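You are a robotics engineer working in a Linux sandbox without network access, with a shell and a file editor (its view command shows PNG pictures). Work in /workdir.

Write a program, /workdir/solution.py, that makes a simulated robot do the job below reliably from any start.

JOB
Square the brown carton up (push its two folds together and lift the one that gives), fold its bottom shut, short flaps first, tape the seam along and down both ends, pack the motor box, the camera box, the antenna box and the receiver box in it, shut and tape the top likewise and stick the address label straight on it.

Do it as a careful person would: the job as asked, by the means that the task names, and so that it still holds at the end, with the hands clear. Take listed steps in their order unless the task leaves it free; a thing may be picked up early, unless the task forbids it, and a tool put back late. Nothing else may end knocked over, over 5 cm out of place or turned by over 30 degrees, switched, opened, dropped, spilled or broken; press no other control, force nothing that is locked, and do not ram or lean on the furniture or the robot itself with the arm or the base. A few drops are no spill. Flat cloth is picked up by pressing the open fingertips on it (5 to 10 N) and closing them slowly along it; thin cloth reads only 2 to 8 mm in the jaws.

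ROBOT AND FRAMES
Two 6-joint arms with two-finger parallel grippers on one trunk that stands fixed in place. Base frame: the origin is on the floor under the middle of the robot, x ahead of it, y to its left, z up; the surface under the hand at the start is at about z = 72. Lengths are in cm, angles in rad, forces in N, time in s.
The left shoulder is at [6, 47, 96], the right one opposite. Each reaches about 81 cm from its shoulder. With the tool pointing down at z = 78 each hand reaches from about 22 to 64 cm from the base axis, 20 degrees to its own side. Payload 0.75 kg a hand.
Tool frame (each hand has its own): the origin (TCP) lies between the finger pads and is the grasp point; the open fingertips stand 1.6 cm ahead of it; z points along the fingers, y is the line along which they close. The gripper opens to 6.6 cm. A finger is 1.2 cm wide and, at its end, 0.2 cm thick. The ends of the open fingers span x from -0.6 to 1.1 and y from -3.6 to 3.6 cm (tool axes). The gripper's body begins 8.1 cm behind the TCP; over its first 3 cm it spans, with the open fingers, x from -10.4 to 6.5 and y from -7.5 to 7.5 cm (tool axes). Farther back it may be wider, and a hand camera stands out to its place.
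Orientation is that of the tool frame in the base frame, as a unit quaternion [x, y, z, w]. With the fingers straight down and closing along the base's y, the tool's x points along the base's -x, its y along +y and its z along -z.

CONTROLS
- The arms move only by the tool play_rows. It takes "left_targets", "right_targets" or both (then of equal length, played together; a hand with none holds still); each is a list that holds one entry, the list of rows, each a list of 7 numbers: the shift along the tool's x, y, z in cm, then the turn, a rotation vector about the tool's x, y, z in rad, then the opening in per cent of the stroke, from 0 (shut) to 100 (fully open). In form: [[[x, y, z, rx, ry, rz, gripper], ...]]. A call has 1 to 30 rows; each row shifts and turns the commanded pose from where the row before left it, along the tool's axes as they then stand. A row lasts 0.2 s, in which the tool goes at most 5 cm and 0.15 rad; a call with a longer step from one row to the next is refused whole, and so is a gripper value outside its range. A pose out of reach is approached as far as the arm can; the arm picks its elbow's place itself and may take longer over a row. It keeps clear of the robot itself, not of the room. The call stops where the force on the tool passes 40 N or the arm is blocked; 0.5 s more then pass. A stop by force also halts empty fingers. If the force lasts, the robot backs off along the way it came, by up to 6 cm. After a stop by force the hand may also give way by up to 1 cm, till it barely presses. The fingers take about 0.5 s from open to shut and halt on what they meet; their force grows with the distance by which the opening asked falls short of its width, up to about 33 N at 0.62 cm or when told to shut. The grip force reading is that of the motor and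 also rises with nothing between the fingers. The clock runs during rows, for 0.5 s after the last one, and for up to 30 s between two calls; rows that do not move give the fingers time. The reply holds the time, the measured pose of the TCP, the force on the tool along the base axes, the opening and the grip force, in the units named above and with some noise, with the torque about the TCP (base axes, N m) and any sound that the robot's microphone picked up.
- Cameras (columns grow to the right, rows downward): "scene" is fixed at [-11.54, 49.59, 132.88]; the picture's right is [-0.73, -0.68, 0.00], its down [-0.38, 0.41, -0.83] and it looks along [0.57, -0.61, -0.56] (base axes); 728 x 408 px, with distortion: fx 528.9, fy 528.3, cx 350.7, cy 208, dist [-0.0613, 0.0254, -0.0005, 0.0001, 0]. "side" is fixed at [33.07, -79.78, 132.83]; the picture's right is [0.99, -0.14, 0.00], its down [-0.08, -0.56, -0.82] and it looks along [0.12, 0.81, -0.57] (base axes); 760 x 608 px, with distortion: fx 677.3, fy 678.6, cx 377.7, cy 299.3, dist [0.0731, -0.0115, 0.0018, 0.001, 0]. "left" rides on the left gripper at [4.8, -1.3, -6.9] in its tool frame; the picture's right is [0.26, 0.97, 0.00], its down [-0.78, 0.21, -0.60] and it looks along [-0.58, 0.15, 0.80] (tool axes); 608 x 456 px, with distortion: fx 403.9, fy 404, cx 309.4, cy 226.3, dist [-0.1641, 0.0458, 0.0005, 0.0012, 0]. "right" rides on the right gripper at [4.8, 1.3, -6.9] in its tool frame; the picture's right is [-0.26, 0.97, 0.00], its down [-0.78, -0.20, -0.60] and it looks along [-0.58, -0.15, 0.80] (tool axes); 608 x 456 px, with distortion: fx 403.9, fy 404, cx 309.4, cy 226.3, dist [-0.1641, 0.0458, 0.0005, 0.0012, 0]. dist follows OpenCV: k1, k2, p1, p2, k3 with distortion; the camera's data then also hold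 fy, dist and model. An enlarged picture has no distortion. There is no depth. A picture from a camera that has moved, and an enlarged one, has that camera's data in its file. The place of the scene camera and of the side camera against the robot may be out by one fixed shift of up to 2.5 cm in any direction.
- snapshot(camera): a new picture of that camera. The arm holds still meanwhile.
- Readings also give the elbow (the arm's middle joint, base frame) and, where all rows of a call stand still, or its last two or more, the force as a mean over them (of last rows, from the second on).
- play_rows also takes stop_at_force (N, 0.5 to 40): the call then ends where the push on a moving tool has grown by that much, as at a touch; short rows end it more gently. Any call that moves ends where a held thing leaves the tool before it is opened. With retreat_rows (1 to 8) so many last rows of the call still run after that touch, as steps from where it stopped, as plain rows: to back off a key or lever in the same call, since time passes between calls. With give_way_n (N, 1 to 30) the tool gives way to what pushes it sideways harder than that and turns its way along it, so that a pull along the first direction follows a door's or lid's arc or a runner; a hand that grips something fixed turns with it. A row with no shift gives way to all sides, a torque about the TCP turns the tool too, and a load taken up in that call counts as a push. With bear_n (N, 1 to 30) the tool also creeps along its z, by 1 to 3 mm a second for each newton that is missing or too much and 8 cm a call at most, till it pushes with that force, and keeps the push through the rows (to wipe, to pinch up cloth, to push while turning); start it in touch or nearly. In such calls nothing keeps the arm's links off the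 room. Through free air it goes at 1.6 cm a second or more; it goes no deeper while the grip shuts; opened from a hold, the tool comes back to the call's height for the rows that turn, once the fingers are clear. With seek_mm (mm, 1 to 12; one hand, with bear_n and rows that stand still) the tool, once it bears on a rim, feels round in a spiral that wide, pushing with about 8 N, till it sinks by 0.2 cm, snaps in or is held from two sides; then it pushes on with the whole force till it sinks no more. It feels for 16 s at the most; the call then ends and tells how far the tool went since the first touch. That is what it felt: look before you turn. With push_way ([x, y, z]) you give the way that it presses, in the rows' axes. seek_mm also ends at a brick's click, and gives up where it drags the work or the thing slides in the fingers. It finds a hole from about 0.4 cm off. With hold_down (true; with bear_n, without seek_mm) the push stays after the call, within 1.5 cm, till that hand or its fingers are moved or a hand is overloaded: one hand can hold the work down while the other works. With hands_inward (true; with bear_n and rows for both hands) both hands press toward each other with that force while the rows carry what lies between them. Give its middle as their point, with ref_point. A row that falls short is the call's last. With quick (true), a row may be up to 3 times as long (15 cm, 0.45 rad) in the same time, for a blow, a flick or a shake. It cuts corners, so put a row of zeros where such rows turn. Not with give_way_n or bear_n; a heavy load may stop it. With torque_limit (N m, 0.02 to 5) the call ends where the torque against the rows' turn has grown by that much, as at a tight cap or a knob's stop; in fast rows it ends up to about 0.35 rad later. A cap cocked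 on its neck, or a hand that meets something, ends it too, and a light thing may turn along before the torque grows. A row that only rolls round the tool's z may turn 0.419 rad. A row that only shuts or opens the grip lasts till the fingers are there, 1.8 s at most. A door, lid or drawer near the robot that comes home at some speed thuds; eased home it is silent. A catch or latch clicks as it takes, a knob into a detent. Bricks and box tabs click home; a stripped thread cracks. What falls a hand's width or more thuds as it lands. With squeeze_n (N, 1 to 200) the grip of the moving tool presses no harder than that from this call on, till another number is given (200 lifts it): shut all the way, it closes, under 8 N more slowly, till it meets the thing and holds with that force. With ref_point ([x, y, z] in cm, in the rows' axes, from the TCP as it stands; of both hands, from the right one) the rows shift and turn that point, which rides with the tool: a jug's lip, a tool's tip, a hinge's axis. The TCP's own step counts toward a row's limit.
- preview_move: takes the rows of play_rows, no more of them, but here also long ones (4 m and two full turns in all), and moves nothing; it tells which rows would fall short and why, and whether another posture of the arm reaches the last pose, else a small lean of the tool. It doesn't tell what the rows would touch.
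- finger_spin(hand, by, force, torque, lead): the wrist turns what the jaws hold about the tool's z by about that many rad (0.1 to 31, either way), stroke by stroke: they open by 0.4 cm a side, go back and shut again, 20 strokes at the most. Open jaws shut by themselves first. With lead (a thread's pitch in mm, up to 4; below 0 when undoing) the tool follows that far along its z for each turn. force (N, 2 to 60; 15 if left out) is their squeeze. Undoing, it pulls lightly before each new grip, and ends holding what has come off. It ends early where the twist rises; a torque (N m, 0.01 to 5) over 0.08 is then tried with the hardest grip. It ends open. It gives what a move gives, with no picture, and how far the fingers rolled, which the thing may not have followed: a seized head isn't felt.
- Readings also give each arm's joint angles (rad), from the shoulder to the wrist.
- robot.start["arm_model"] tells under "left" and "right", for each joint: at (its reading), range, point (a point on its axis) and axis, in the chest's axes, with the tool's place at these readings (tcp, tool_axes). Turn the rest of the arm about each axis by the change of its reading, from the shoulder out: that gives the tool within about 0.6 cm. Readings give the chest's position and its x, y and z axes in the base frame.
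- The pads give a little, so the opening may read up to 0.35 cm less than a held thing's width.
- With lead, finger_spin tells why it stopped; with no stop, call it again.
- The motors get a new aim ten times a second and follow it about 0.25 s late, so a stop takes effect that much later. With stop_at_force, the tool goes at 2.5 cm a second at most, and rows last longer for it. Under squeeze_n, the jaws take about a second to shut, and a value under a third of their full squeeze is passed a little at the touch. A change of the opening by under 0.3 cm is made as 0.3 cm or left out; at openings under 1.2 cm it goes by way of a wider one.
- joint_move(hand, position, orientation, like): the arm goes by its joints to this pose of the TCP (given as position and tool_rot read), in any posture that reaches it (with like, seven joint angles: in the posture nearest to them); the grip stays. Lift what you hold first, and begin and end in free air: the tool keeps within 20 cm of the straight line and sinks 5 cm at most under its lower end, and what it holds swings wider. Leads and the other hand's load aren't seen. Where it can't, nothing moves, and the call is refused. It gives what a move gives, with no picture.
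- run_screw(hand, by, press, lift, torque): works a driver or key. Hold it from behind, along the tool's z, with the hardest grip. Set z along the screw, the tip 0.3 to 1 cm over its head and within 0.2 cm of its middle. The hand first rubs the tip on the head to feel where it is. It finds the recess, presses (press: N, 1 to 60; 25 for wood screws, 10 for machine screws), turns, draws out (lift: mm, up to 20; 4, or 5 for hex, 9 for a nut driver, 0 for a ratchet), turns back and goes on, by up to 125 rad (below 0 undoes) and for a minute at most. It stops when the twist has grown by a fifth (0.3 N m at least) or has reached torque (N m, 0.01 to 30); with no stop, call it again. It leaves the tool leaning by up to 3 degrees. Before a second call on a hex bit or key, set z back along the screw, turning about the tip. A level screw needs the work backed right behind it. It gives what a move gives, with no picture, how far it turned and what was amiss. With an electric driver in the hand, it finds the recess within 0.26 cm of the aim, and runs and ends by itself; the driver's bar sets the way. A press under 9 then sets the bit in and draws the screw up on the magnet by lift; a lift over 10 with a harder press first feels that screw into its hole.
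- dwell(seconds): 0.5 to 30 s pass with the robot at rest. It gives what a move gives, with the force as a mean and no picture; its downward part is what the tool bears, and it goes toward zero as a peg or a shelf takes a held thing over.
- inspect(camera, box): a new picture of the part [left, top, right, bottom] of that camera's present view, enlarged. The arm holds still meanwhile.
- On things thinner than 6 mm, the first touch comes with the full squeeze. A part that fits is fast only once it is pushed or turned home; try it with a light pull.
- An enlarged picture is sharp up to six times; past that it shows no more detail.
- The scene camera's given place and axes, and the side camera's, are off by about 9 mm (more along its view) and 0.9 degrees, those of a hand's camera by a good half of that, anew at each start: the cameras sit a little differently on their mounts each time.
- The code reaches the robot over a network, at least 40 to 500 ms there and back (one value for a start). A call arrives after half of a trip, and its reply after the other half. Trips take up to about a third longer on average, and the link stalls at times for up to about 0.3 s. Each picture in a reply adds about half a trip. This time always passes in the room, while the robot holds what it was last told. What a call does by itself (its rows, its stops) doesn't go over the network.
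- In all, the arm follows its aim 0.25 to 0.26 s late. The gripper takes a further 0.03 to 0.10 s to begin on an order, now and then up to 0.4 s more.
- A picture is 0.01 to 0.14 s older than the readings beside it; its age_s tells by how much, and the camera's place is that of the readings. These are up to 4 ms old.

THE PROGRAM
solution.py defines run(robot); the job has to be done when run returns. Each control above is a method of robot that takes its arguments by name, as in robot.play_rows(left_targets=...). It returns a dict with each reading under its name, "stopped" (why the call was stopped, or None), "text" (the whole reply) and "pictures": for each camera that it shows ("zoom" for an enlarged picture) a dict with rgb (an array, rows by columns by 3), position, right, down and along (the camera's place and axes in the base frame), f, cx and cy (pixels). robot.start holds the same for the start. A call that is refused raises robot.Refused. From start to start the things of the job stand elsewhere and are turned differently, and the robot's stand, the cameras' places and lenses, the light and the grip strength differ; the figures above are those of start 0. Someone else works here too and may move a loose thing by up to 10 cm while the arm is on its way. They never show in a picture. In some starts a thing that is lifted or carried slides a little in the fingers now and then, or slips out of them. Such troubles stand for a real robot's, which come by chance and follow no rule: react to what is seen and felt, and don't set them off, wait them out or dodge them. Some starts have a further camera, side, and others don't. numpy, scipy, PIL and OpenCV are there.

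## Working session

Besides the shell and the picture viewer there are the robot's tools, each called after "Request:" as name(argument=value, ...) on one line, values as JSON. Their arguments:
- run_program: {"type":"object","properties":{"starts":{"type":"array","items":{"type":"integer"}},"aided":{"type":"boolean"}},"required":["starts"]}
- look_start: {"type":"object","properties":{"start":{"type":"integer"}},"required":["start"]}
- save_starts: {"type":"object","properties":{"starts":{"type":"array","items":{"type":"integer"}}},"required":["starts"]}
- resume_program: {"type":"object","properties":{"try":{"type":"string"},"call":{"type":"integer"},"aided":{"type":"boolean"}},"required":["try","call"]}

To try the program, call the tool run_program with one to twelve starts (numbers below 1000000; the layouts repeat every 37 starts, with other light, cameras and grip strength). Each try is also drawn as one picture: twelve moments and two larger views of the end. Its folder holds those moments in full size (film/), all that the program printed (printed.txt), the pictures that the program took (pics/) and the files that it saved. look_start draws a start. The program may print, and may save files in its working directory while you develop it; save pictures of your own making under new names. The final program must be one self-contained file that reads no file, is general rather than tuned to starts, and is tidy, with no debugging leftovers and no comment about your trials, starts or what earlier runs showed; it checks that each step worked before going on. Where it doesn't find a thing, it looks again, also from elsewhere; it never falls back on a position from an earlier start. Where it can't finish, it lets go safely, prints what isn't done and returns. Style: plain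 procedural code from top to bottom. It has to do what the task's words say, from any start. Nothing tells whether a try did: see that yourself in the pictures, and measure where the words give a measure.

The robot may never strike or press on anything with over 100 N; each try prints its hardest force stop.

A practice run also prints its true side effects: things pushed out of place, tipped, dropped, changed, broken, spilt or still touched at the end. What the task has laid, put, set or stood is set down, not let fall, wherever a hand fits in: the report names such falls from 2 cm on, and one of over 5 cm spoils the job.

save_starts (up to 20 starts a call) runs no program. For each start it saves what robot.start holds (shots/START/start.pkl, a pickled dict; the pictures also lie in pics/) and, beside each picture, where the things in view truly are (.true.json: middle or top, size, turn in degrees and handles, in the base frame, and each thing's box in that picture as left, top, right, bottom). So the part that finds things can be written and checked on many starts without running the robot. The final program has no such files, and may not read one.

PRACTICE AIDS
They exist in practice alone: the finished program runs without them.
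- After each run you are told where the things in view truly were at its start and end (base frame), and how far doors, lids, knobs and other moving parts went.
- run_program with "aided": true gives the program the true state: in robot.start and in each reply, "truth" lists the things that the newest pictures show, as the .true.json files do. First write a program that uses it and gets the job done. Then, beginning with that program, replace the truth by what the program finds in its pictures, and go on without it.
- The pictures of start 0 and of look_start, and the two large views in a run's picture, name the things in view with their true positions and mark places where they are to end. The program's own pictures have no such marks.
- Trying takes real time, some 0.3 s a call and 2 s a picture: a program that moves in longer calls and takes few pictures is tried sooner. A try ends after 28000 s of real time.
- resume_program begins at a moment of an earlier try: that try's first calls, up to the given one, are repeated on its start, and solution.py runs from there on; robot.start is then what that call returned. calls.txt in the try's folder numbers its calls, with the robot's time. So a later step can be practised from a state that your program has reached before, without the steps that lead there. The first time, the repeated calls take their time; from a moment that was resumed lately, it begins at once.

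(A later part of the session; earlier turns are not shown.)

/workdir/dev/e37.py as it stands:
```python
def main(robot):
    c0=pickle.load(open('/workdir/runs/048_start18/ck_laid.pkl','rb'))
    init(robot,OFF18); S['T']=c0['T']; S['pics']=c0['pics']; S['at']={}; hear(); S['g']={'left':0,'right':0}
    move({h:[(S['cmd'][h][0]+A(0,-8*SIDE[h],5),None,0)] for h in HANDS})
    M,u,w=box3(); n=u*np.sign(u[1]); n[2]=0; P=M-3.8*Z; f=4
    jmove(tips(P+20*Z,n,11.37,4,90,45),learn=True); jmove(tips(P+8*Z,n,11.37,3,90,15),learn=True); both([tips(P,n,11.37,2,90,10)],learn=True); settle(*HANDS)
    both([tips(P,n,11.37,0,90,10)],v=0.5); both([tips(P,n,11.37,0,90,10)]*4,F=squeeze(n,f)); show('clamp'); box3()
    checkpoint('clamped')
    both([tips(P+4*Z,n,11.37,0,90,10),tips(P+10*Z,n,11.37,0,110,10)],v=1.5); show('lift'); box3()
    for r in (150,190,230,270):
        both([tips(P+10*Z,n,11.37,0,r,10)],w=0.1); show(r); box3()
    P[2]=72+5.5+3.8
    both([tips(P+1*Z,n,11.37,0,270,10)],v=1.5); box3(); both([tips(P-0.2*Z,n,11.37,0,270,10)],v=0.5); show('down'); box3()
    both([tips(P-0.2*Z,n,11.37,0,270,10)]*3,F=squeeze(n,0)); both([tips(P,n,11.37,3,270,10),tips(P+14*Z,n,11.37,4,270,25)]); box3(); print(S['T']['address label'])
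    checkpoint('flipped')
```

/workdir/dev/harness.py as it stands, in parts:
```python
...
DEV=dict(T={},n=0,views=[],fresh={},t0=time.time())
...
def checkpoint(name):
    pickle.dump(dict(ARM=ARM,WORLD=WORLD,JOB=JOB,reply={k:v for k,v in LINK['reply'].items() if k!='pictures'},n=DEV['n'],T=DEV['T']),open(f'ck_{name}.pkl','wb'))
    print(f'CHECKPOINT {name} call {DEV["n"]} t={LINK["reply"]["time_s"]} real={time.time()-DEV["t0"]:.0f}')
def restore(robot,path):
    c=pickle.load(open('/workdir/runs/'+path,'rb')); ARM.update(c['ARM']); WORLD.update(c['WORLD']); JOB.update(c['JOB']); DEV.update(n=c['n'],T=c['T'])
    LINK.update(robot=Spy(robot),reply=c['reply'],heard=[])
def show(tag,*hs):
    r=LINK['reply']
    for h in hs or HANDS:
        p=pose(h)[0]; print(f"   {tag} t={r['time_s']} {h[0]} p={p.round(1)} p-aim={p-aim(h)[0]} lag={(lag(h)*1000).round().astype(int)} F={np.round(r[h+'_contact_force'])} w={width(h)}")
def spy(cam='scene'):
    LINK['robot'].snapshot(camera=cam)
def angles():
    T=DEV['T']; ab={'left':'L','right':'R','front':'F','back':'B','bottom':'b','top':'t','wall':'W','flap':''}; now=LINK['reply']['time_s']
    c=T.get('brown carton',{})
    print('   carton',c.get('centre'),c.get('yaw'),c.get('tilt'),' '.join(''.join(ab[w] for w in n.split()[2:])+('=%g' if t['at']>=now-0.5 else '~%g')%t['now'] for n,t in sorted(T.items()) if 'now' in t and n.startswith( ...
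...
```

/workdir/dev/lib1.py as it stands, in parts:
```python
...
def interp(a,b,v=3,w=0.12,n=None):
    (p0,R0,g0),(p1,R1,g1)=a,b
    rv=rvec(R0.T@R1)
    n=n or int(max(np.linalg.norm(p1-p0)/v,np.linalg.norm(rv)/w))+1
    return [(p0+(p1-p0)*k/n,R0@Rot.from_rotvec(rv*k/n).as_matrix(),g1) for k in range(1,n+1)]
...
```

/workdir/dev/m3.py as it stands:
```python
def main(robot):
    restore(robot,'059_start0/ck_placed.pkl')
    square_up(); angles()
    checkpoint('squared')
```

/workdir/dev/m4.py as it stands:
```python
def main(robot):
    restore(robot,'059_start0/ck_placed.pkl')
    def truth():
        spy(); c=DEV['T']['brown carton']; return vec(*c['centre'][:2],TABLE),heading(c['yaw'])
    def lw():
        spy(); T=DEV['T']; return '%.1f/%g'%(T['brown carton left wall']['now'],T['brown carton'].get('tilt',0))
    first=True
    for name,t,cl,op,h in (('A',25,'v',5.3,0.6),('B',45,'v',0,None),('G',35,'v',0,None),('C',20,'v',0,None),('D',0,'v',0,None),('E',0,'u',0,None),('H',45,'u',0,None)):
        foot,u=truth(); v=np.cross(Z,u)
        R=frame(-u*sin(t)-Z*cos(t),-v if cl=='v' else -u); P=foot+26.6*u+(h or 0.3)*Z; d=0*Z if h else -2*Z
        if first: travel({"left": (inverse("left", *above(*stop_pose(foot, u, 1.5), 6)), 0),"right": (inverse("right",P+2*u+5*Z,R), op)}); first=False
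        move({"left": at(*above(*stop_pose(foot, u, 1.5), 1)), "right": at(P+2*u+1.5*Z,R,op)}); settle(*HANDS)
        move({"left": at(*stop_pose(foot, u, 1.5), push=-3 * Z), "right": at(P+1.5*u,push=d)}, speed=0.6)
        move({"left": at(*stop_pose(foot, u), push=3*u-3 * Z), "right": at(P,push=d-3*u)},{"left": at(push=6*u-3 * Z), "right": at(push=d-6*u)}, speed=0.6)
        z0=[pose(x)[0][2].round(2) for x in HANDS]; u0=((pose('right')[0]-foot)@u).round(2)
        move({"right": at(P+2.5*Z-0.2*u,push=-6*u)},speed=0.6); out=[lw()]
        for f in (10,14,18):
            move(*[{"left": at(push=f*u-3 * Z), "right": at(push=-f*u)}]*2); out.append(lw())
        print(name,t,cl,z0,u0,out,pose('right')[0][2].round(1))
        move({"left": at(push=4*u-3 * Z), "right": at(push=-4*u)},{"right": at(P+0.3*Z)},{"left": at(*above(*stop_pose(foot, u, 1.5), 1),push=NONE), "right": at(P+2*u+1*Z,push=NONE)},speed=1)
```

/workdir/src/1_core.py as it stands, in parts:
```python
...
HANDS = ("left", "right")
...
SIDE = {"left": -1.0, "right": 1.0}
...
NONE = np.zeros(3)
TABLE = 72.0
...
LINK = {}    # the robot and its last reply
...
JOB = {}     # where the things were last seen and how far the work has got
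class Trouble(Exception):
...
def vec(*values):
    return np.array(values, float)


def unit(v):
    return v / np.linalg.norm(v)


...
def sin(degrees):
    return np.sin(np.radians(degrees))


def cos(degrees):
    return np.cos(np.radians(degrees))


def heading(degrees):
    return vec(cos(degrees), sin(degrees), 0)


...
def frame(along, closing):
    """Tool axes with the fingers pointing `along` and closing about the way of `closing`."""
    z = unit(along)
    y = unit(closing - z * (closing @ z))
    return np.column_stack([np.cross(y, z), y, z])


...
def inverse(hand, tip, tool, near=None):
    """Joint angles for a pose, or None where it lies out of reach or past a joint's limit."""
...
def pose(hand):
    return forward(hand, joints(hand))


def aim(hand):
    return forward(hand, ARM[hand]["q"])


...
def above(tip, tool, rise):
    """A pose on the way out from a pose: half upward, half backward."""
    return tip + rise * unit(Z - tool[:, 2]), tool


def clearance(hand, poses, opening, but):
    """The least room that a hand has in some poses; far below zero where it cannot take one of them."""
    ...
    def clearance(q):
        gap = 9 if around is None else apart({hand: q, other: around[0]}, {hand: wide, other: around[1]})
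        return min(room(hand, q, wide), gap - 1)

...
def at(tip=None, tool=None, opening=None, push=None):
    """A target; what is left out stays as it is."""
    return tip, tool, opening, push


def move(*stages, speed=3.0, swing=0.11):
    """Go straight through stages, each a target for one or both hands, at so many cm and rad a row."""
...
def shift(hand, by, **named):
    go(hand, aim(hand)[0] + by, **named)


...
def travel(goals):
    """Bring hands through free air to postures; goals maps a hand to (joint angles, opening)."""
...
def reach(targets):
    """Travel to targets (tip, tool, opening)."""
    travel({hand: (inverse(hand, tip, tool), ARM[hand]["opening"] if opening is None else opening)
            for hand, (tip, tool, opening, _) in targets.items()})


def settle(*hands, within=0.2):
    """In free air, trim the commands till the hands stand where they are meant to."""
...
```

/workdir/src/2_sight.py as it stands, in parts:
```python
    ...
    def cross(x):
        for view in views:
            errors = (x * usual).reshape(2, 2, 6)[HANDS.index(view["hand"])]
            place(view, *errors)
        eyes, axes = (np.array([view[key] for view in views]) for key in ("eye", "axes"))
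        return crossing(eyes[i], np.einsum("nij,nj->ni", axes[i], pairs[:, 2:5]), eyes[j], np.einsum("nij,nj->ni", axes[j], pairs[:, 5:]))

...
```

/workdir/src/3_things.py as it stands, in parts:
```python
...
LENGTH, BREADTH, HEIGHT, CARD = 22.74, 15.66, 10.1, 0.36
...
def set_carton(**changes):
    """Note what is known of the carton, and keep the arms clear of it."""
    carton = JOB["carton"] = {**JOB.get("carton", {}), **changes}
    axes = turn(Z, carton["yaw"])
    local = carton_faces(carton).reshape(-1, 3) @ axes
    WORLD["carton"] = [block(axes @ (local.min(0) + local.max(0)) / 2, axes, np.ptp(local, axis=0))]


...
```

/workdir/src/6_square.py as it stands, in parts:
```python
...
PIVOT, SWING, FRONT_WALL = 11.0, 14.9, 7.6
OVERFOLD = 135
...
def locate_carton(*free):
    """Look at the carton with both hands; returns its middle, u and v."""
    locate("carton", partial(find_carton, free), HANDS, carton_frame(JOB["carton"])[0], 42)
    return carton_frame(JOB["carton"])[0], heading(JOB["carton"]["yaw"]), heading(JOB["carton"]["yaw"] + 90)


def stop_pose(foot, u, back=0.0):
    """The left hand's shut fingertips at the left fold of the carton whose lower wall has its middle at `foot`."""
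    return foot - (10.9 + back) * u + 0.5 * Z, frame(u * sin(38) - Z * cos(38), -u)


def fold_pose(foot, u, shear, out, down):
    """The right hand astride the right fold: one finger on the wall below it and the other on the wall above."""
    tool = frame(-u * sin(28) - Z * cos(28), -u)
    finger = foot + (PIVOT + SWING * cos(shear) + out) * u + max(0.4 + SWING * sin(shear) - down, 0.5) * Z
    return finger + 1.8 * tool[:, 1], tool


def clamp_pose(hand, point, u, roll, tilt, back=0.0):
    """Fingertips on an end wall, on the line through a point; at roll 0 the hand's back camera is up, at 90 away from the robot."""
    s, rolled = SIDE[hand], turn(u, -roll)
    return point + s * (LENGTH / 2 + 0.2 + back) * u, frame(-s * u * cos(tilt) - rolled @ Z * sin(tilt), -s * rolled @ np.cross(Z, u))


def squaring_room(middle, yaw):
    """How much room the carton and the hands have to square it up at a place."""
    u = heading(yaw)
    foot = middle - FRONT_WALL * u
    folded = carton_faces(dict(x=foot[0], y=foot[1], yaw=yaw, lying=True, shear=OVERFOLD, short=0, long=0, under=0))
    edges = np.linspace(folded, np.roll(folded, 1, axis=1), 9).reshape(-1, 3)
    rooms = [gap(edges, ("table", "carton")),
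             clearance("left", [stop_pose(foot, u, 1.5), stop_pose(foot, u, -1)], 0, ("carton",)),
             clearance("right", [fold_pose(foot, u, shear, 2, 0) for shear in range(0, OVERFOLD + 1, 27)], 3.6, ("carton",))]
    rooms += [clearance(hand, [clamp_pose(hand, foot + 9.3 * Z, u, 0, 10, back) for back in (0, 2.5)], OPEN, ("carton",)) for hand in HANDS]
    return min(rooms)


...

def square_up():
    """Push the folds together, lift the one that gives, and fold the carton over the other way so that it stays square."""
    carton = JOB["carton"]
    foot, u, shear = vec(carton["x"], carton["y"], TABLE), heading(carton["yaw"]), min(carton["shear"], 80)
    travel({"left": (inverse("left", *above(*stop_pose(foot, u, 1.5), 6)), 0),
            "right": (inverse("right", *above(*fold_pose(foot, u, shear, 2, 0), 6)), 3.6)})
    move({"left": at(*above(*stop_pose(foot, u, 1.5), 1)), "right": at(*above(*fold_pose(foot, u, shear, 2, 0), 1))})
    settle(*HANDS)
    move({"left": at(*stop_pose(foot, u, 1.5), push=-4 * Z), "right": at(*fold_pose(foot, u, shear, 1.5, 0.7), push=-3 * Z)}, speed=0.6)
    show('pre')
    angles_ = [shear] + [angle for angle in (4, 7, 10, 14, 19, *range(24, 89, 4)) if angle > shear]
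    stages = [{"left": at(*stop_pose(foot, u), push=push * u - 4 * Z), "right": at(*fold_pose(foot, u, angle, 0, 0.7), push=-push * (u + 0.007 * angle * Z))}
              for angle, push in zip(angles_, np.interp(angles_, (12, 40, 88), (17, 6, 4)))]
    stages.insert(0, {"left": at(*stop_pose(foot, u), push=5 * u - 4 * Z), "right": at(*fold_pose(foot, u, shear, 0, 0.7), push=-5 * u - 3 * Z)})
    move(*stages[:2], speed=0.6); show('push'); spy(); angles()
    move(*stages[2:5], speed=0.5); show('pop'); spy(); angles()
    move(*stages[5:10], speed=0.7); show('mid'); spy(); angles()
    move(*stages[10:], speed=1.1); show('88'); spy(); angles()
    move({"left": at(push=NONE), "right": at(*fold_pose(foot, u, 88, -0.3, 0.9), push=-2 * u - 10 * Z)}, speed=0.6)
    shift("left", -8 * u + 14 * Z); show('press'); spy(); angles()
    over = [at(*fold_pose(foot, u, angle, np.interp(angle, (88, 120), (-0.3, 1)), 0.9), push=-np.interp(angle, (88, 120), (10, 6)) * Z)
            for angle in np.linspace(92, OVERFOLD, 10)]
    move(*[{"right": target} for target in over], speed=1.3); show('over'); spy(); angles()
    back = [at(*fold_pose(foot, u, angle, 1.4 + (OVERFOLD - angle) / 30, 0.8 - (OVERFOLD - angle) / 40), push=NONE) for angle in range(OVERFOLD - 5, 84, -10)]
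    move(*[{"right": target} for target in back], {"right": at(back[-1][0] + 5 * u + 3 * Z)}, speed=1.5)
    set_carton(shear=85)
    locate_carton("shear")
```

```bash
cd /workdir && python3 - <<'E'
s=open('dev/m4.py').read()
a=s.index("for name,t,cl,op,h in"); b=s.index("\n",a)
s=s[:a]+"for name,t,cl,op,h in (('A',25,'v',5.3,None),('A',25,'v',5.3,0.9),('A',25,'v',0,0.6),('C',12,'v',4,None),('C',12,'v',4,0.8),('D',0,'v',4,None),('D',0,'v',4,0.8),('E',0,'u',0,None),('E',12,'u',0,None),('E',28,'u',0,0.8)):"+s[b:]
s=s.replace("z0=[pose(x)[0][2].round(2) for x in HANDS]","z0=np.array([pose(x)[0][2].round(2) for x in HANDS])").replace("print(name,t,cl,","print(name,t,cl,op,h,")
open('dev/m4.py','w').write(s)
E
dev/mk dev/m4.py
```

```text
03:36:48
```

Request:
resume_program(try="059_start0", call=92, aided=true)

```text
start 0: the program ran to its end; ended at 281 s after 143 calls; force stops 0; side effects: ct motor is still touched; ct camera is still touched; ct antenna is still touched; ct receiver is still touched; picture: runs/063_start0/film.png
truly, at the start (base frame, cm): brown carton middle [44.3, -10.8, 72.2], turned -108.0 degrees; motor box middle [37.4, 23.9, 74.0], turned 157.0 degrees; brown carton inside top [40.1, -9.4, 79.8], turned -108.0 degrees; camera box middle [31.3, 6.9, 73.8], turned 117.0 degrees; antenna box middle [46.6, 22.0, 73.4], turned -79.0 degrees; receiver box middle [41.0, 9.2, 73.2], turned 88.0 degrees; address label middle [56.1, 13.2, 79.5], turned -66.0 degrees; label feeder middle [59.6, 14.8, 75.7], turned -66.0 degrees; brown carton left bottom flap middle [37.3, -4.9, 72.8], turned to 0.0 degrees (shut 90.0, open 0.0); brown carton back bottom flap middle [31.3, -22.4, 73.1], turned to 0.0 degrees (shut 90.0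, open 0.0); brown carton front bottom flap middle [35.9, -8.1, 72.2], turned to 0.0 degrees (shut 90.0, open 0.0); brown carton back wall middle [39.8, -25.1, 73.1], turned to 178.0 degrees (shut 90.0, open 0.0); brown carton right bottom flap middle [30.6, -25.8, 72.4], turned to -0.0 degrees (shut 90.0, open 0.0); brown carton left wall middle [45.4, -7.5, 72.8], turned to 2.0 degrees (shut 90.0, open 0.0); brown carton right wall middle [38.7, -28.4, 72.4], turned to 2.0 degrees (shut 90.0, open 0.0); brown carton back top flap middle [48.2, -27.8, 73.1], turned to 0.0 degrees (shut 90.0, open 0.0)
truly, at the end (base frame, cm): brown carton middle [40.9, 3.6, 72.2], turned -116.0 degrees; motor box middle [13.9, 4.6, 85.3], turned 89.0 degrees; brown carton inside top [36.9, 5.5, 79.8], turned -116.0 degrees; camera box middle [14.1, -5.1, 85.1], turned 178.0 degrees; antenna box middle [4.1, 4.7, 84.7], turned 179.0 degrees; receiver box middle [3.9, -4.9, 84.5], turned -1.0 degrees; address label middle [56.1, 13.2, 79.5], turned -66.0 degrees; brown carton left wall middle [42.5, 6.8, 72.8], turned to 2.0 degrees (shut 90.0, open 0.0); brown carton left bottom flap middle [34.8, 10.5, 72.9], turned to -1.0 degrees (shut 90.0, open 0.0); brown carton right top flap middle [40.5, -16.8, 72.5], turned to 0.3 degrees (shut 90.0, open 0.0); brown carton left top flap middle [50.1, 3.1, 72.9], turned to -1.1 degrees (shut 90.0, open 0.0); label feeder middle [59.6, 14.8, 75.7], turned -66.0 degrees; brown carton front bottom flap middle [32.9, 7.5, 72.2], turned to 1.2 degrees (shut 90.0, open 0.0); brown carton back top flap middle [42.4, -13.8, 73.1], turned to -0.5 degrees (shut 90.0, open 0.0); brown carton front top flap middle [48.9, -0.3, 72.2], turned to -0.0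 degrees (shut 90.0, open 0.0); brown carton right wall middle [32.9, -13.1, 72.4], turned to 2.0 degrees (shut 90.0, open 0.0)
truly, parts that move: brown carton left bottom flap turns from 90 (shut) to 0 (open) degrees: 0 at the start, -1.1 to 0.3 on the way, -1 at the end; brown carton back bottom flap turns from 90 (shut) to 0 (open) degrees: 0 at the start, -0.1 to 0 on the way, -0.1 at the end; brown carton front bottom flap turns from 90 (shut) to 0 (open) degrees: 0 at the start, 0 to 1.7 on the way, 1.2 at the end; brown carton back wall turns from 90 (shut) to 0 (open) degrees: 178 at the start, 168.3 to 178 on the way, 169.6 at the end; brown carton right bottom flap turns from 90 (shut) to 0 (open) degrees: -0 at the start, -0 to 0.8 on the way, 0.8 at the end; brown carton left wall turns from 90 (shut) to 0 (open) degrees: 2 at the start, 2 to 11.7 on the way, 2 at the end; brown carton right wall turns from 90 (shut) to 0 (open) degrees: 2 at the start, 2 to 11.7 on the way, 2 at the end; brown carton back top flap turns from 90 (shut) to 0 (open) degrees: 0 at the start, -0.5 to 0 on the way, -0.5 at the end
A 25 v 5.3 None [72.1  72.43] 26.34 ['2.0/3', '3.6/2', '9.9/0', '10.6/0'] 75.0
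A 25 v 5.3 0.9 [72.53 73.37] 25.47 ['2.0/2', '2.0/2', '2.0/2', '2.0/2'] 75.9
A 25 v 0 0.6 [72.49 73.11] 25.93 ['2.0/1', '2.0/2', '2.0/2', '2.0/2'] 75.6
C 12 v 4 None [72.38 72.63] 26.19 ['2.0/3', '2.0/3', '2.0/3', '11.7/1'] 75.1
C 12 v 4 0.8 [72.74 73.33] 25.26 ['2.0/2', '2.0/2', '2.0/2', '2.0/2'] 76.0
D 0 v 4 None [72.36 72.19] 26.32 ['2.0/3', '2.0/3', '2.0/3', '2.0/3'] 74.4
D 0 v 4 0.8 [72.63 73.28] 25.18 ['2.0/1', '2.0/2', '2.0/2', '2.0/2'] 75.8
E 0 u 0 None [72.47 72.21] 26.27 ['2.0/3', '2.0/3', '2.0/3', '2.0/3'] 74.3
E 12 u 0 None [72.36 72.7 ] 26.18 ['2.0/3', '2.0/3', '2.0/3', '2.0/3'] 75.0
E 28 u 0 0.8 [72.21 72.96] 26.08 ['2.0/3', '2.0/3', '10.1/1', '10.4/1'] 75.1
END t 281.1 calls 235 real 199
```

```bash
cd /workdir && cat > dev/m4.py <<'E'
def main(robot):
    restore(robot,'059_start0/ck_placed.pkl')
    def truth():
        spy(); c=DEV['T']['brown carton']; return vec(*c['centre'][:2],TABLE),heading(c['yaw'])
    def lw():
        spy(); T=DEV['T']; return T['brown carton left wall']['now']
    first=True
    for tl,cll,hl,t,cl,op,h in ((38,'u',0,25,'v',4,0),(38,'u',0,25,'v',4,0.25),(38,'u',0,25,'v',4,0.5),(38,'u',0,33,'v',4,0),(38,'u',0,12,'v',4,0),(38,'u',0,0,'v',4,0),(38,'u',0,28,'u',0,0),(38,'u',0,28,'u',0,0.6),
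                             (38,'u',0.25,25,'v',4,0),(20,'v',0,25,'v',4,0),(38,'v',0,25,'v',4,0),(22,'u',0,25,'v',4,0)):
        foot,u=truth(); v=np.cross(Z,u)
        R=frame(-u*sin(t)-Z*cos(t),-v if cl=='v' else -u); P=foot+26.4*u; RL=frame(u*sin(tl)-Z*cos(tl),-v if cll=='v' else -u); L=foot-11.2*u
        if first: travel({"left": (inverse("left",L-2*u+6*Z,RL), 0),"right": (inverse("right",P+2*u+5*Z,R), op)}); first=False
        move({"left": at(L-2*u+2*Z,RL), "right": at(P+2*u+2*Z,R,op)}); settle(*HANDS)
        move({"left": at(L-1.5*u,push=-4 * Z), "right": at(P+1.5*u,push=-4*Z)}, speed=0.6)
        z=np.array([pose(x)[0][2] for x in HANDS]); L[2]=z[0]+hl-0.1*(hl==0); P[2]=z[1]+h-0.1*(h==0); dl=-3*Z*(hl==0); d=-3*Z*(h==0)
        if h or hl: move({"left": at(L-1.5*u,push=dl), "right": at(P+1.5*u,push=d)}); settle(*[x for x,k in zip(HANDS,(hl,h)) if k],within=0.1)
        move({"left": at(L,push=3*u+dl), "right": at(P,push=d-3*u)},{"left": at(push=6*u+dl), "right": at(push=d-6*u)}, speed=0.6)
        z0=np.array([pose(x)[0][2] for x in HANDS])-z; u0=np.array([(pose(x)[0]-foot)@u for x in HANDS])
        move({"right": at(P+2.5*Z-0.2*u,push=-6*u)},speed=0.6); out=[lw()]
        for f in (8,10,12,15,18):
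            move(*[{"left": at(push=f*u+dl), "right": at(push=-f*u)}]*2); out.append(lw())
            if out[-1]>7: break
        print(tl,cll,hl,'|',t,cl,op,h,'table',z,'dz',z0,'u',u0,out)
        move({"left": at(push=4*u+dl), "right": at(push=-4*u)},{"right": at(P+0.3*Z)},{"left": at(L-2*u+1*Z,push=NONE), "right": at(P+2*u+1*Z,push=NONE)},speed=1)
E
dev/mk dev/m4.py
```

```text
03:41:33
```

Request:
resume_program(try="059_start0", call=92, aided=true)

```text
start 0: the program ran to its end; ended at 148 s after 8 calls; force stops 1, the hardest at 40 N; side effects: ct motor is still touched; ct camera is still touched; ct antenna is still touched; ct receiver is still touched; picture: runs/064_start0/film.png
truly, at the start (base frame, cm): brown carton middle [44.3, -10.8, 72.2], turned -108.0 degrees; motor box middle [37.4, 23.9, 74.0], turned 157.0 degrees; brown carton inside top [40.1, -9.4, 79.8], turned -108.0 degrees; camera box middle [31.3, 6.9, 73.8], turned 117.0 degrees; antenna box middle [46.6, 22.0, 73.4], turned -79.0 degrees; receiver box middle [41.0, 9.2, 73.2], turned 88.0 degrees; address label middle [56.1, 13.2, 79.5], turned -66.0 degrees; label feeder middle [59.6, 14.8, 75.7], turned -66.0 degrees; brown carton left bottom flap middle [37.3, -4.9, 72.8], turned to 0.0 degrees (shut 90.0, open 0.0); brown carton back bottom flap middle [31.3, -22.4, 73.1], turned to 0.0 degrees (shut 90.0, open 0.0); brown carton front bottom flap middle [35.9, -8.1, 72.2], turned to 0.0 degrees (shut 90.0, open 0.0); brown carton back wall middle [39.8, -25.1, 73.1], turned to 178.0 degrees (shut 90.0, open 0.0); brown carton right bottom flap middle [30.6, -25.8, 72.4], turned to -0.0 degrees (shut 90.0, open 0.0); brown carton left wall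 middle [45.4, -7.5, 72.8], turned to 2.0 degrees (shut 90.0, open 0.0); brown carton right wall middle [38.7, -28.4, 72.4], turned to 2.0 degrees (shut 90.0, open 0.0); brown carton back top flap middle [48.2, -27.8, 73.1], turned to 0.0 degrees (shut 90.0, open 0.0)
truly, at the end (base frame, cm): brown carton middle [38.9, -10.9, 72.2], turned -84.0 degrees; motor box middle [13.9, 4.6, 85.3], turned 89.0 degrees; brown carton inside top [34.5, -11.4, 79.8], turned -84.0 degrees; camera box middle [14.1, -5.1, 85.1], turned 178.0 degrees; antenna box middle [4.1, 4.7, 84.7], turned 179.0 degrees; receiver box middle [3.9, -4.9, 84.5], turned -1.0 degrees; address label middle [56.1, 13.2, 79.5], turned -66.0 degrees; brown carton left wall middle [38.5, -7.4, 72.8], turned to 2.0 degrees (shut 90.0, open 0.0); brown carton right wall middle [41.0, -29.3, 72.4], turned to 2.0 degrees (shut 90.0, open 0.0); brown carton left top flap middle [47.0, -6.5, 72.8], turned to 0.0 degrees (shut 90.0, open 0.0); brown carton left bottom flap middle [30.1, -8.4, 72.8], turned to 0.3 degrees (shut 90.0, open 0.0); brown carton right bottom flap middle [32.5, -30.2, 72.4], turned to 0.0 degrees (shut 90.0, open 0.0); brown carton right top flap middle [49.4, -28.4, 72.4], turned to -0.0 degrees (shut 90.0, open 0.0); brown carton back wall middle [40.6, -25.8, 73.1], turned to 178.0 degrees (shut 90.0, open 0.0); red tape gun middle [49.9, -50.3, 74.9], turned -6.0 degrees; brown carton front top flap middle [47.8, -9.9, 72.2], turned to 0.0 degrees (shut 90.0, open 0.0)
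truly, parts that move: brown carton left bottom flap turns from 90 (shut) to 0 (open) degrees: 0 at the start, 0 to 0.3 on the way, 0.3 at the end; brown carton back bottom flap turns from 90 (shut) to 0 (open) degrees: 0 at the start, 0 to 0 on the way, 0 at the end; brown carton front bottom flap turns from 90 (shut) to 0 (open) degrees: 0 at the start, 0 to 0.1 on the way, 0.1 at the end; brown carton back wall turns from 90 (shut) to 0 (open) degrees: 178 at the start, 178 to 178 on the way, 178 at the end; brown carton right bottom flap turns from 90 (shut) to 0 (open) degrees: -0 at the start, -0 to -0 on the way, 0 at the end; brown carton left wall turns from 90 (shut) to 0 (open) degrees: 2 at the start, 2 to 2 on the way, 2 at the end; brown carton right wall turns from 90 (shut) to 0 (open) degrees: 2 at the start, 2 to 2 on the way, 2 at the end; brown carton back top flap turns from 90 (shut) to 0 (open) degrees: 0 at the start, 0 to 0 on the way, 0 at the end
      147.9 STOP stopped in row 3 (left hand): the force on the tool passed its limit at 40 N (the readings are from after the stop); the commanded pose is now the measured one
Traceback (most recent call last):
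  File "solution.py", line 1295, in run
    try: main(robot)
         ~~~~^^^^^^^
  File "solution.py", line 1314, in main
    move({"left": at(L,push=3*u+dl), "right": at(P,push=d-3*u)},{"left": at(push=6*u+dl), "right": at(push=d-6*u)}, speed=0.6)
    ~~~~^^^^^^^^^^^^^^^^^^^^^^^^^^^^^^^^^^^^^^^^^^^^^^^^^^^^^^^^^^^^^^^^^^^^^^^^^^^^^^^^^^^^^^^^^^^^^^^^^^^^^^^^^^^^^^^^^^^^^^
  File "solution.py", line 409, in move
    play(tracks)
    ~~~~^^^^^^^^
  File "solution.py", line 371, in play
    raise Trouble(reply["stopped"])
<run_path>.Trouble: stopped in row 3 (left hand): the force on the tool passed its limit at 40 N (the readings are from after the stop); the commanded pose is now the measured one
END t 147.9 calls 100 real 8
```

```bash
cd /workdir && cat > dev/m4.py <<'E'
def main(robot):
    restore(robot,'059_start0/ck_placed.pkl')
    def truth():
        spy(); c=DEV['T']['brown carton']; return vec(*c['centre'][:2],TABLE),heading(c['yaw'])
    def lw():
        spy(); T=DEV['T']; return T['brown carton left wall']['now']
    first=True
    for tl,cll,hl,t,cl,op,h in ((38,'u',0,25,'v',4,0.1),(38,'u',0,25,'v',4,0.3),(38,'u',0,25,'v',4,0.55),(38,'u',0,33,'v',4,0.1),(38,'u',0,12,'v',4,0.1),(38,'u',0,0,'v',4,0.1),(38,'u',0,28,'u',0,0.1),(38,'u',0,28,'u',0,0.6),
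                             (38,'u',0.25,25,'v',4,0.1),(20,'v',0,25,'v',4,0.1),(38,'v',0,25,'v',4,0.1),(22,'u',0,25,'v',4,0.1)):
      try:
        foot,u=truth(); v=np.cross(Z,u)
        R=frame(-u*sin(t)-Z*cos(t),-v if cl=='v' else -u); P=foot+26.0*u; RL=frame(u*sin(tl)-Z*cos(tl),-v if cll=='v' else -u); L=foot-11.9*u
        if first: travel({"left": (inverse("left",L+6*Z,RL), 0),"right": (inverse("right",P+2*u+5*Z,R), op)}); first=False
        move({"left": at(L+2*Z,RL), "right": at(P+2*u+2*Z,R,op)}); settle(*HANDS)
        move({"left": at(L+0.1*Z,push=-2 * Z), "right": at(P+1.5*u+0.2*Z,push=-2*Z)}, speed=0.6); show('down')
        z=np.array([pose(x)[0][2] for x in HANDS]); L[2]=z[0]+hl; P[2]=z[1]+h; dl=-2*Z*(hl==0); d=NONE
        move({"left": at(L,push=dl), "right": at(P+1.5*u,push=d)}); settle(*[x for x,k in zip(HANDS,(hl,h)) if k],within=0.1)
        move({"right": at(P,push=d-3*u)},{"left": at(push=6*u+dl), "right": at(push=d-6*u)}, speed=0.6)
        z0=np.array([pose(x)[0][2] for x in HANDS])-z; u0=np.array([(pose(x)[0]-foot)@u for x in HANDS])
        move({"right": at(P+2.5*Z-0.2*u,push=-6*u)},speed=0.6); out=[lw()]
        for f in (8,10,12,15,18):
            move(*[{"left": at(push=f*u+dl), "right": at(push=-f*u)}]*2); out.append(lw())
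            if out[-1]>7: break
        print(tl,cll,hl,'|',t,cl,op,h,'table',z,'dz',z0,'u',u0,out,LINK['reply']['left_contact_force'],LINK['reply']['right_contact_force'])
        move({"left": at(push=4*u+dl), "right": at(push=-4*u)},{"right": at(P+0.3*Z)},{"left": at(L+0.5*u+1.5*Z,push=NONE), "right": at(P+2*u+1*Z,push=NONE)},speed=1)
      except Trouble: show('stop'); move({h:at(aim(h)[0]+2*Z+SIDE[h]*u) for h in HANDS})
E
sed -i "s/; show('down')//" dev/m4.py; dev/mk dev/m4.py
```

```text
03:42:34
```

Request:
resume_program(try="059_start0", call=92, aided=true)

```text
start 0: the program ran to its end; ended at 363 s after 241 calls; force stops 0; side effects: ct motor is still touched; ct camera is still touched; ct antenna is still touched; ct receiver is still touched; picture: runs/065_start0/film.png
truly, at the start (base frame, cm): brown carton middle [44.3, -10.8, 72.2], turned -108.0 degrees; motor box middle [37.4, 23.9, 74.0], turned 157.0 degrees; brown carton inside top [40.1, -9.4, 79.8], turned -108.0 degrees; camera box middle [31.3, 6.9, 73.8], turned 117.0 degrees; antenna box middle [46.6, 22.0, 73.4], turned -79.0 degrees; receiver box middle [41.0, 9.2, 73.2], turned 88.0 degrees; address label middle [56.1, 13.2, 79.5], turned -66.0 degrees; label feeder middle [59.6, 14.8, 75.7], turned -66.0 degrees; brown carton left bottom flap middle [37.3, -4.9, 72.8], turned to 0.0 degrees (shut 90.0, open 0.0); brown carton back bottom flap middle [31.3, -22.4, 73.1], turned to 0.0 degrees (shut 90.0, open 0.0); brown carton front bottom flap middle [35.9, -8.1, 72.2], turned to 0.0 degrees (shut 90.0, open 0.0); brown carton back wall middle [39.8, -25.1, 73.1], turned to 178.0 degrees (shut 90.0, open 0.0); brown carton right bottom flap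 middle [30.6, -25.8, 72.4], turned to -0.0 degrees (shut 90.0, open 0.0); brown carton left wall middle [45.4, -7.5, 72.8], turned to 2.0 degrees (shut 90.0, open 0.0); brown carton right wall middle [38.7, -28.4, 72.4], turned to 2.0 degrees (shut 90.0, open 0.0); brown carton back top flap middle [48.2, -27.8, 73.1], turned to 0.0 degrees (shut 90.0, open 0.0)
truly, at the end (base frame, cm): brown carton middle [36.6, -13.9, 72.2], turned -71.0 degrees; motor box middle [13.9, 4.6, 85.3], turned 89.0 degrees; brown carton inside top [32.4, -15.4, 79.8], turned -71.0 degrees; camera box middle [14.1, -5.1, 85.1], turned 178.0 degrees; antenna box middle [4.1, 4.7, 84.7], turned 179.0 degrees; receiver box middle [3.9, -4.9, 84.5], turned -1.0 degrees; address label middle [56.1, 13.2, 79.5], turned -66.0 degrees; brown carton left wall middle [35.4, -10.6, 72.8], turned to 2.0 degrees (shut 90.0, open 0.0); brown carton right wall middle [42.8, -31.4, 72.4], turned to 2.0 degrees (shut 90.0, open 0.0); brown carton left bottom flap middle [27.4, -13.4, 72.8], turned to 0.2 degrees (shut 90.0, open 0.0); brown carton left top flap middle [43.4, -7.8, 72.8], turned to 0.0 degrees (shut 90.0, open 0.0); red tape gun middle [51.4, -50.6, 74.9], turned -13.0 degrees; brown carton right bottom flap middle [34.8, -34.2, 72.4], turned to -0.0 degrees (shut 90.0, open 0.0); brown carton right top flap middle [50.8, -28.5, 72.4], turned to 0.1 degrees (shut 90.0, open 0.0); brown carton back wall middle [41.6, -28.0, 73.1], turned to 178.0 degrees (shut 90.0, open 0.0); brown carton front bottom flap middle [28.2, -16.9, 72.2], turned to 0.1 degrees (shut 90.0, open 0.0)
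truly, parts that move: brown carton left bottom flap turns from 90 (shut) to 0 (open) degrees: 0 at the start, 0 to 0.3 on the way, 0.2 at the end; brown carton back bottom flap turns from 90 (shut) to 0 (open) degrees: 0 at the start, 0 to 0.2 on the way, 0.2 at the end; brown carton front bottom flap turns from 90 (shut) to 0 (open) degrees: 0 at the start, 0 to 0.1 on the way, 0.1 at the end; brown carton back wall turns from 90 (shut) to 0 (open) degrees: 178 at the start, 166.9 to 178 on the way, 178 at the end; brown carton right bottom flap turns from 90 (shut) to 0 (open) degrees: -0 at the start, -0.1 to -0 on the way, -0 at the end; brown carton left wall turns from 90 (shut) to 0 (open) degrees: 2 at the start, 2 to 13.1 on the way, 2 at the end; brown carton right wall turns from 90 (shut) to 0 (open) degrees: 2 at the start, 2 to 13.1 on the way, 2 at the end; brown carton back top flap turns from 90 (shut) to 0 (open) degrees: 0 at the start, 0 to 0.1 on the way, 0.1 at the end
38 u 0 | 25 v 4 0.1 table [72.13 72.4 ] dz [-0.06  0.12] u [-11.9  25.3] [2.0, 2.0, 2.1, 11.3] [-0.9, 11.8, 3.8] [10.0, -12.2, -6.4]
38 u 0 | 25 v 4 0.3 table [72.13 72.54] dz [0.12 0.3 ] u [-11.84  25.32] [2.0, 2.0, 2.0, 2.0, 2.0, 2.0] [-1.1, 0.4, -1.7] [5.2, 0.1, -6.7]
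38 u 0 | 25 v 4 0.55 table [72.2  72.37] dz [0.07 0.76] u [-12.01  25.15] [2.0, 2.0, 2.0, 2.0, 2.0, 2.0] [0.8, -1.6, -6.7] [7.8, 0.9, -5.4]
38 u 0 | 33 v 4 0.1 table [72.16 73.23] dz [0.18 0.04] u [-11.84  24.94] [2.0, 2.0, 2.0, 2.0, 2.0, 2.0] [1.5, -1.4, -5.0] [3.4, -0.7, -5.6]
38 u 0 | 12 v 4 0.1 table [72.09 72.76] dz [0.2 0.2] u [-11.59  25.49] [2.0, 2.0, 2.0, 2.0, 2.0, 2.0] [0.2, 1.3, -0.7] [9.7, 1.2, -5.2]
38 u 0 | 0 v 4 0.1 table [72.14 72.54] dz [0.15 0.17] u [-11.82  25.38] [2.0, 2.0, 2.0, 2.0, 2.0, 2.0] [1.6, -2.2, -1.9] [6.1, 1.8, -5.2]
38 u 0 | 28 u 0 0.1 table [72.13 73.05] dz [0.07 0.2 ] u [-11.95  24.87] [2.0, 2.0, 2.0, 2.0, 2.0, 2.0] [-1.1, -0.2, -3.0] [10.0, -0.4, -6.0]
38 u 0 | 28 u 0 0.6 table [72.13 73.34] dz [0.28 0.83] u [-11.78  24.29] [2.0, 2.0, 2.0, 2.0, 2.0, 2.0] [-1.7, 0.7, 0.5] [10.1, 0.0, -4.8]
38 u 0.25 | 25 v 4 0.1 table [72.11 72.61] dz [0.32 0.16] u [-12.    25.11] [2.0, 2.2, 4.3, 13.1] [-2.0, 7.5, 3.0] [8.6, -12.3, -5.2]
20 v 0 | 25 v 4 0.1 table [72.49 72.38] dz [0.1  0.06] u [-11.83  25.63] [2.0, 2.1, 2.0, 2.0, 2.0, 2.0] [3.8, -3.9, -7.1] [8.8, 0.1, -3.7]
   stop t=342.4 l p=[32.6 -2.7 73.6] p-aim=[0. 0. 0.] lag=[0 0 0 0 0 0] F=[  6.  -8. -11.] w=0.0
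   stop t=342.4 r p=[ 45.8 -40.   73.4] p-aim=[-0.36  0.28 -0.61] lag=[ -7 -15   0  -1   2   4] F=[13. -1. -8.] w=4.0
22 u 0 | 25 v 4 0.1 table [71.97 72.48] dz [0.07 0.16] u [-11.79  25.47] [2.0, 2.0, 2.1, 11.8] [-3.6, 10.8, 3.3] [6.3, -11.6, -5.4]
END t 363.3 calls 333 real 245
```

```bash
cd /workdir && ls runs/065_start0/pics | grep png | sort -n | head -45 | tr '\n' ' '; python3 - <<'E'
import cv2,numpy as np,glob,json,os
fs=sorted(glob.glob('runs/065_start0/pics/*scene.png'),key=lambda f:int(os.path.basename(f).split('_')[0]))
sel=[fs[i] for i in (4,6,7,9,11,27,28,30,32)]
ims=[]
for f in sel:
    im=cv2.resize(cv2.imread(f)[110:340,240:520],None,fx=1.7,fy=1.7,interpolation=cv2.INTER_CUBIC); cv2.putText(im,os.path.basename(f),(4,20),0,0.6,(0,255,255),2); ims.append(im)
cv2.imwrite('v/a.jpg',np.vstack([np.hstack(ims[i:i+3]) for i in (0,3,6)]))
E
```

```text
117_right.png 118_scene.png 131_scene.png 133_scene.png 135_scene.png 137_scene.png 139_scene.png 149_scene.png 151_scene.png 153_scene.png 155_scene.png 157_scene.png 159_scene.png 161_scene.png 172_scene.png 174_scene.png 176_scene.png 178_scene.png 180_scene.png 182_scene.png 184_scene.png 194_scene.png 196_scene.png 198_scene.png 200_scene.png 202_scene.png 204_scene.png 206_scene.png 219_scene.png 221_scene.png 223_scene.png 225_scene.png 227_scene.png 229_scene.png 231_scene.png 239_scene.png 241_scene.png 243_scene.png 245_scene.png 247_scene.png 249_scene.png 251_scene.png 263_scene.png 265_scene.png 267_scene.png 
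```

View /workdir/v/a.jpg

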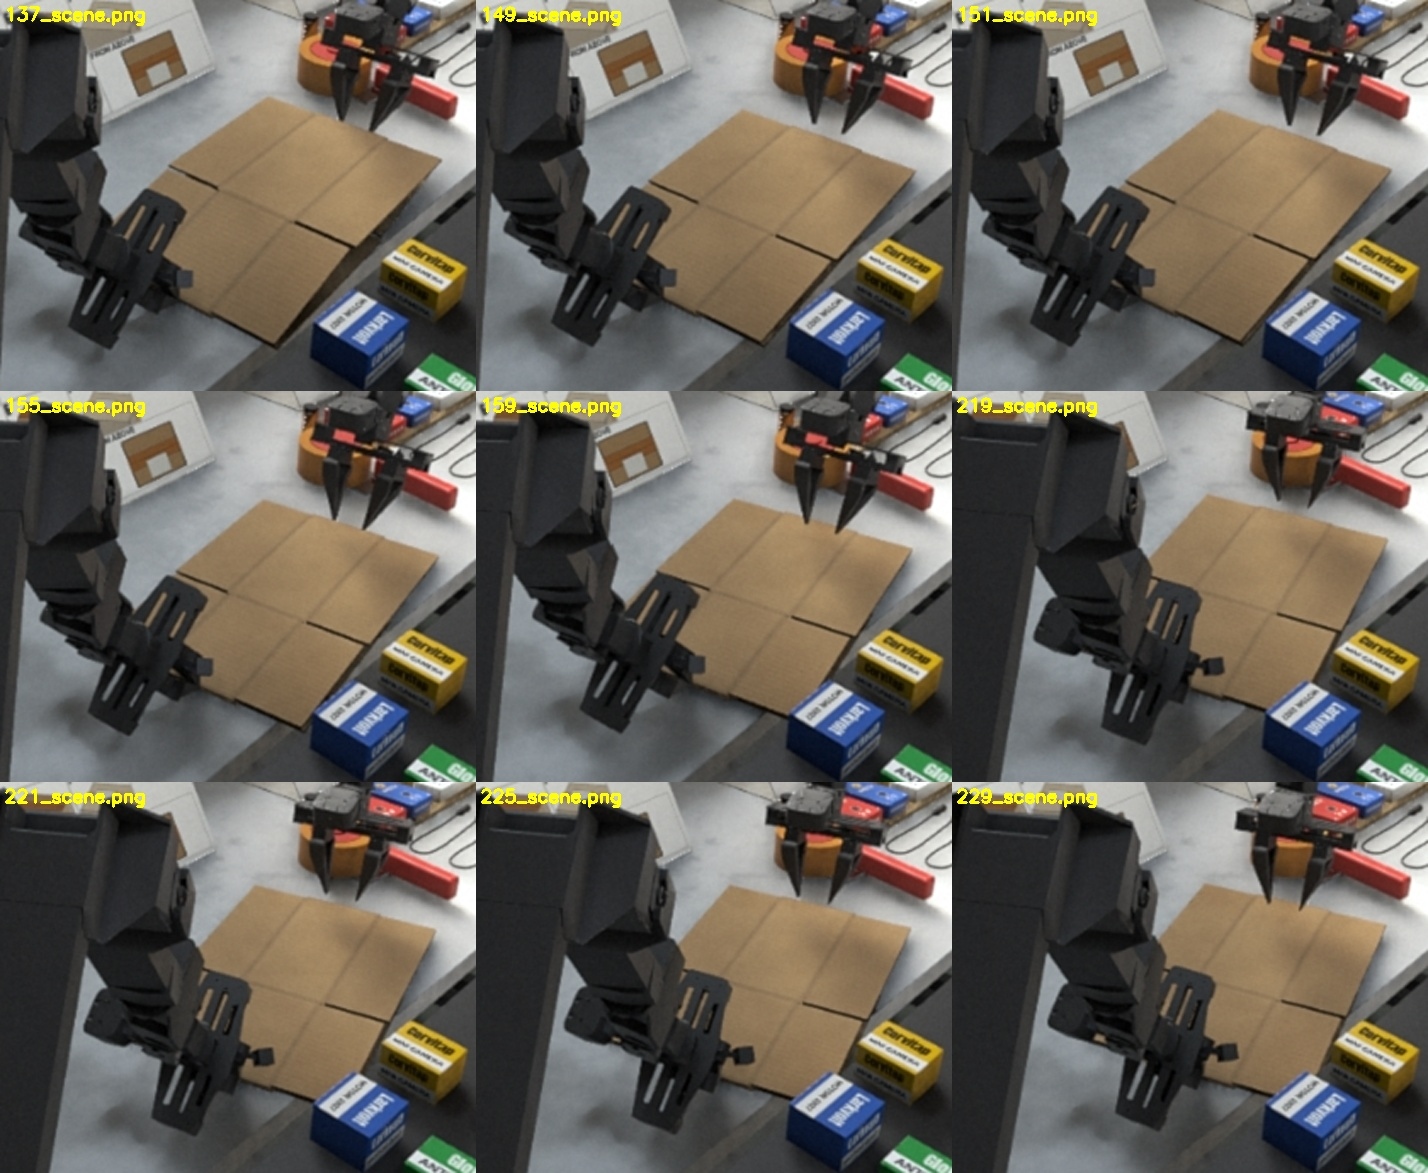

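```bash
cd /workdir && python3 - <<'E'
p='src/6_square.py'; s=open(p).read()
a=s.index("def stop_pose"); b=s.index("def clamp_pose")
s=s[:a]+'''def stop_pose(foot, u, back=0.0):
    """The left hand's shut fingertips at the left fold of the carton whose lower wall has its middle at `foot`."""
    return foot - (PIVOT + 0.2 + back) * u + 0.15 * Z, frame(u * sin(32) - Z * cos(32), -u)


def right_fold(foot, u, shear):
    return foot + (PIVOT + SWING * cos(shear)) * u + (CARD + SWING * sin(shear)) * Z


def lift_pose(foot, u, shear, back=0.0):
    """The right hand's fingertips side by side, their edges on the right fold."""
    return right_fold(foot, u, shear) + (0.4 + back) * u - 0.55 * Z, frame(-u * sin(24) - Z * cos(24), np.cross(u, Z))


def astride_pose(foot, u, shear, back=0.0, down=0.7):
    """The right hand astride the right fold: one finger on the wall below it and the other on the wall above."""
    tool = frame(-u * sin(28) - Z * cos(28), -u)
    return right_fold(foot, u, shear) + back * u - down * Z + 1.8 * tool[:, 1], tool


'''+s[b:]
s=s.replace('''             clearance("right", [fold_pose(foot, u, shear, 2, 0) for shear in range(0, OVERFOLD + 1, 27)], 3.6, ("carton",))]''',
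'''             clearance("right", [lift_pose(foot, u, shear, 1.5) for shear in (2, 20, 50, 88)], 4, ("carton",)),
             clearance("right", [astride_pose(foot, u, shear, 2) for shear in (25, 60, 100, OVERFOLD)], 3.6, ("carton",))]''')
a=s.index("def square_up")
s=s[:a]+'''def plant(poses):
    """Bring fingertips down on the table; poses maps a hand to (tip, tool, opening). Returns the heights that they feel it at."""
    reach({hand: at(*above(tip, tool, 7), opening) for hand, (tip, tool, opening) in poses.items()})
    move({hand: at(tip + 1.5 * Z) for hand, (tip, _, _) in poses.items()})
    settle(*poses)
    move({hand: at(tip - 0.5 * Z) for hand, (tip, _, _) in poses.items()}, speed=0.6)
    return {hand: (pose(hand)[0] - tip)[2] * Z for hand, (tip, _, _) in poses.items()}


def open_carton():
    """Push the two folds together and lift the right one till the walls stand upright."""
    foot, u = carton_foot()
    felt = plant({"left": (*stop_pose(foot, u, 0.7), 0), "right": (*lift_pose(foot, u, 2, 1.2), 4)})
    show('planted'); print(felt)
    stop = stop_pose(foot + felt["left"] - 0.1 * Z, u, 0.7)[0]
    foot = foot + felt["right"] - 0.7 * u

    def stage(shear, force):
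        tip = lift_pose(foot, u, shear, -0.5)[0]
        return {"left": at(stop, push=force * u), "right": at(tip, push=force * unit(stop - tip))}

    move({"left": at(stop), "right": at(aim("right")[0] * (1, 1, 0) + lift_pose(foot, u, 2)[0] * Z)}, stage(2, 0), stage(2, 12), speed=0.6)
    show('push')
    move(stage(6, 16), stage(12, 17), stage(18, 13), speed=0.5); show('pop'); spy(); angles()
    move(*[stage(shear, np.interp(shear, (18, 40), (13, 5))) for shear in range(24, 89, 8)], speed=1.1); show('88'); spy(); angles()
    move(*[stage(shear, 1) for shear in range(80, 23, -8)], speed=1.5)
    move({"left": at(stop - u + 3 * Z, push=NONE), "right": at(aim("right")[0] + 3 * u + 3 * Z, push=NONE)}); spy(); angles()


def overfold_carton():
    """Fold the carton over the other way, so that it springs back to square."""
    foot, u = carton_foot()
    shear = min(JOB["carton"]["shear"], 85)
    reach({"left": at(*above(*stop_pose(foot, u, 1), 7), 0), "right": at(*above(*astride_pose(foot, u, shear, 2), 6), 3.6)})
    move({"left": at(stop_pose(foot, u, 0.7)[0] + 1.5 * Z), "right": at(*above(*astride_pose(foot, u, shear, 2), 1))})
    settle(*HANDS)
    foot = foot - 0.5 * u
    move({"left": at(*stop_pose(foot, u, 0.2), push=-2 * Z), "right": at(*astride_pose(foot, u, shear, 2))}, speed=0.7)
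    move(*[{"left": at(push=3 * u - 2 * Z), "right": at(*astride_pose(foot, u, angle, -0.3), push=-4 * u - 2 * Z)}
           for angle in np.linspace(shear, 88, 8)], speed=1.1); show('88'); spy(); angles()
    move({"left": at(push=NONE), "right": at(*astride_pose(foot, u, 88, -0.3, 0.9), push=-2 * u - 10 * Z)}, speed=0.6)
    shift("left", -8 * u + 14 * Z); show('press'); spy(); angles()
    over = [at(*astride_pose(foot, u, angle, np.interp(angle, (88, 120), (-0.3, 1)), 0.9), push=-np.interp(angle, (88, 120), (10, 6)) * Z)
            for angle in np.linspace(92, OVERFOLD, 10)]
    move(*[{"right": target} for target in over], speed=1.3); show('over'); spy(); angles()
    back = [at(*astride_pose(foot, u, angle, 1.4 + (OVERFOLD - angle) / 30, 0.8 - (OVERFOLD - angle) / 40), push=NONE)
            for angle in range(OVERFOLD - 5, 84, -10)]
    move(*[{"right": target} for target in back], {"right": at(back[-1][0] + 5 * u + 3 * Z)}, speed=1.5)


def square_up():
    open_carton()
    set_carton(shear=30)
    locate_carton("shear")
    checkpoint('opened')
    overfold_carton()
    set_carton(shear=85)
    locate_carton("shear")
'''
s=s.replace('''def stop_pose(''','''def carton_foot():
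    """The point of the table under the carton's lowest wall or its bottom, and u."""
    return vec(JOB["carton"]["x"], JOB["carton"]["y"], TABLE), heading(JOB["carton"]["yaw"])


def stop_pose(''',1)
open(p,'w').write(s)
E
dev/mk dev/m3.py
```

```text
03:49:24
```

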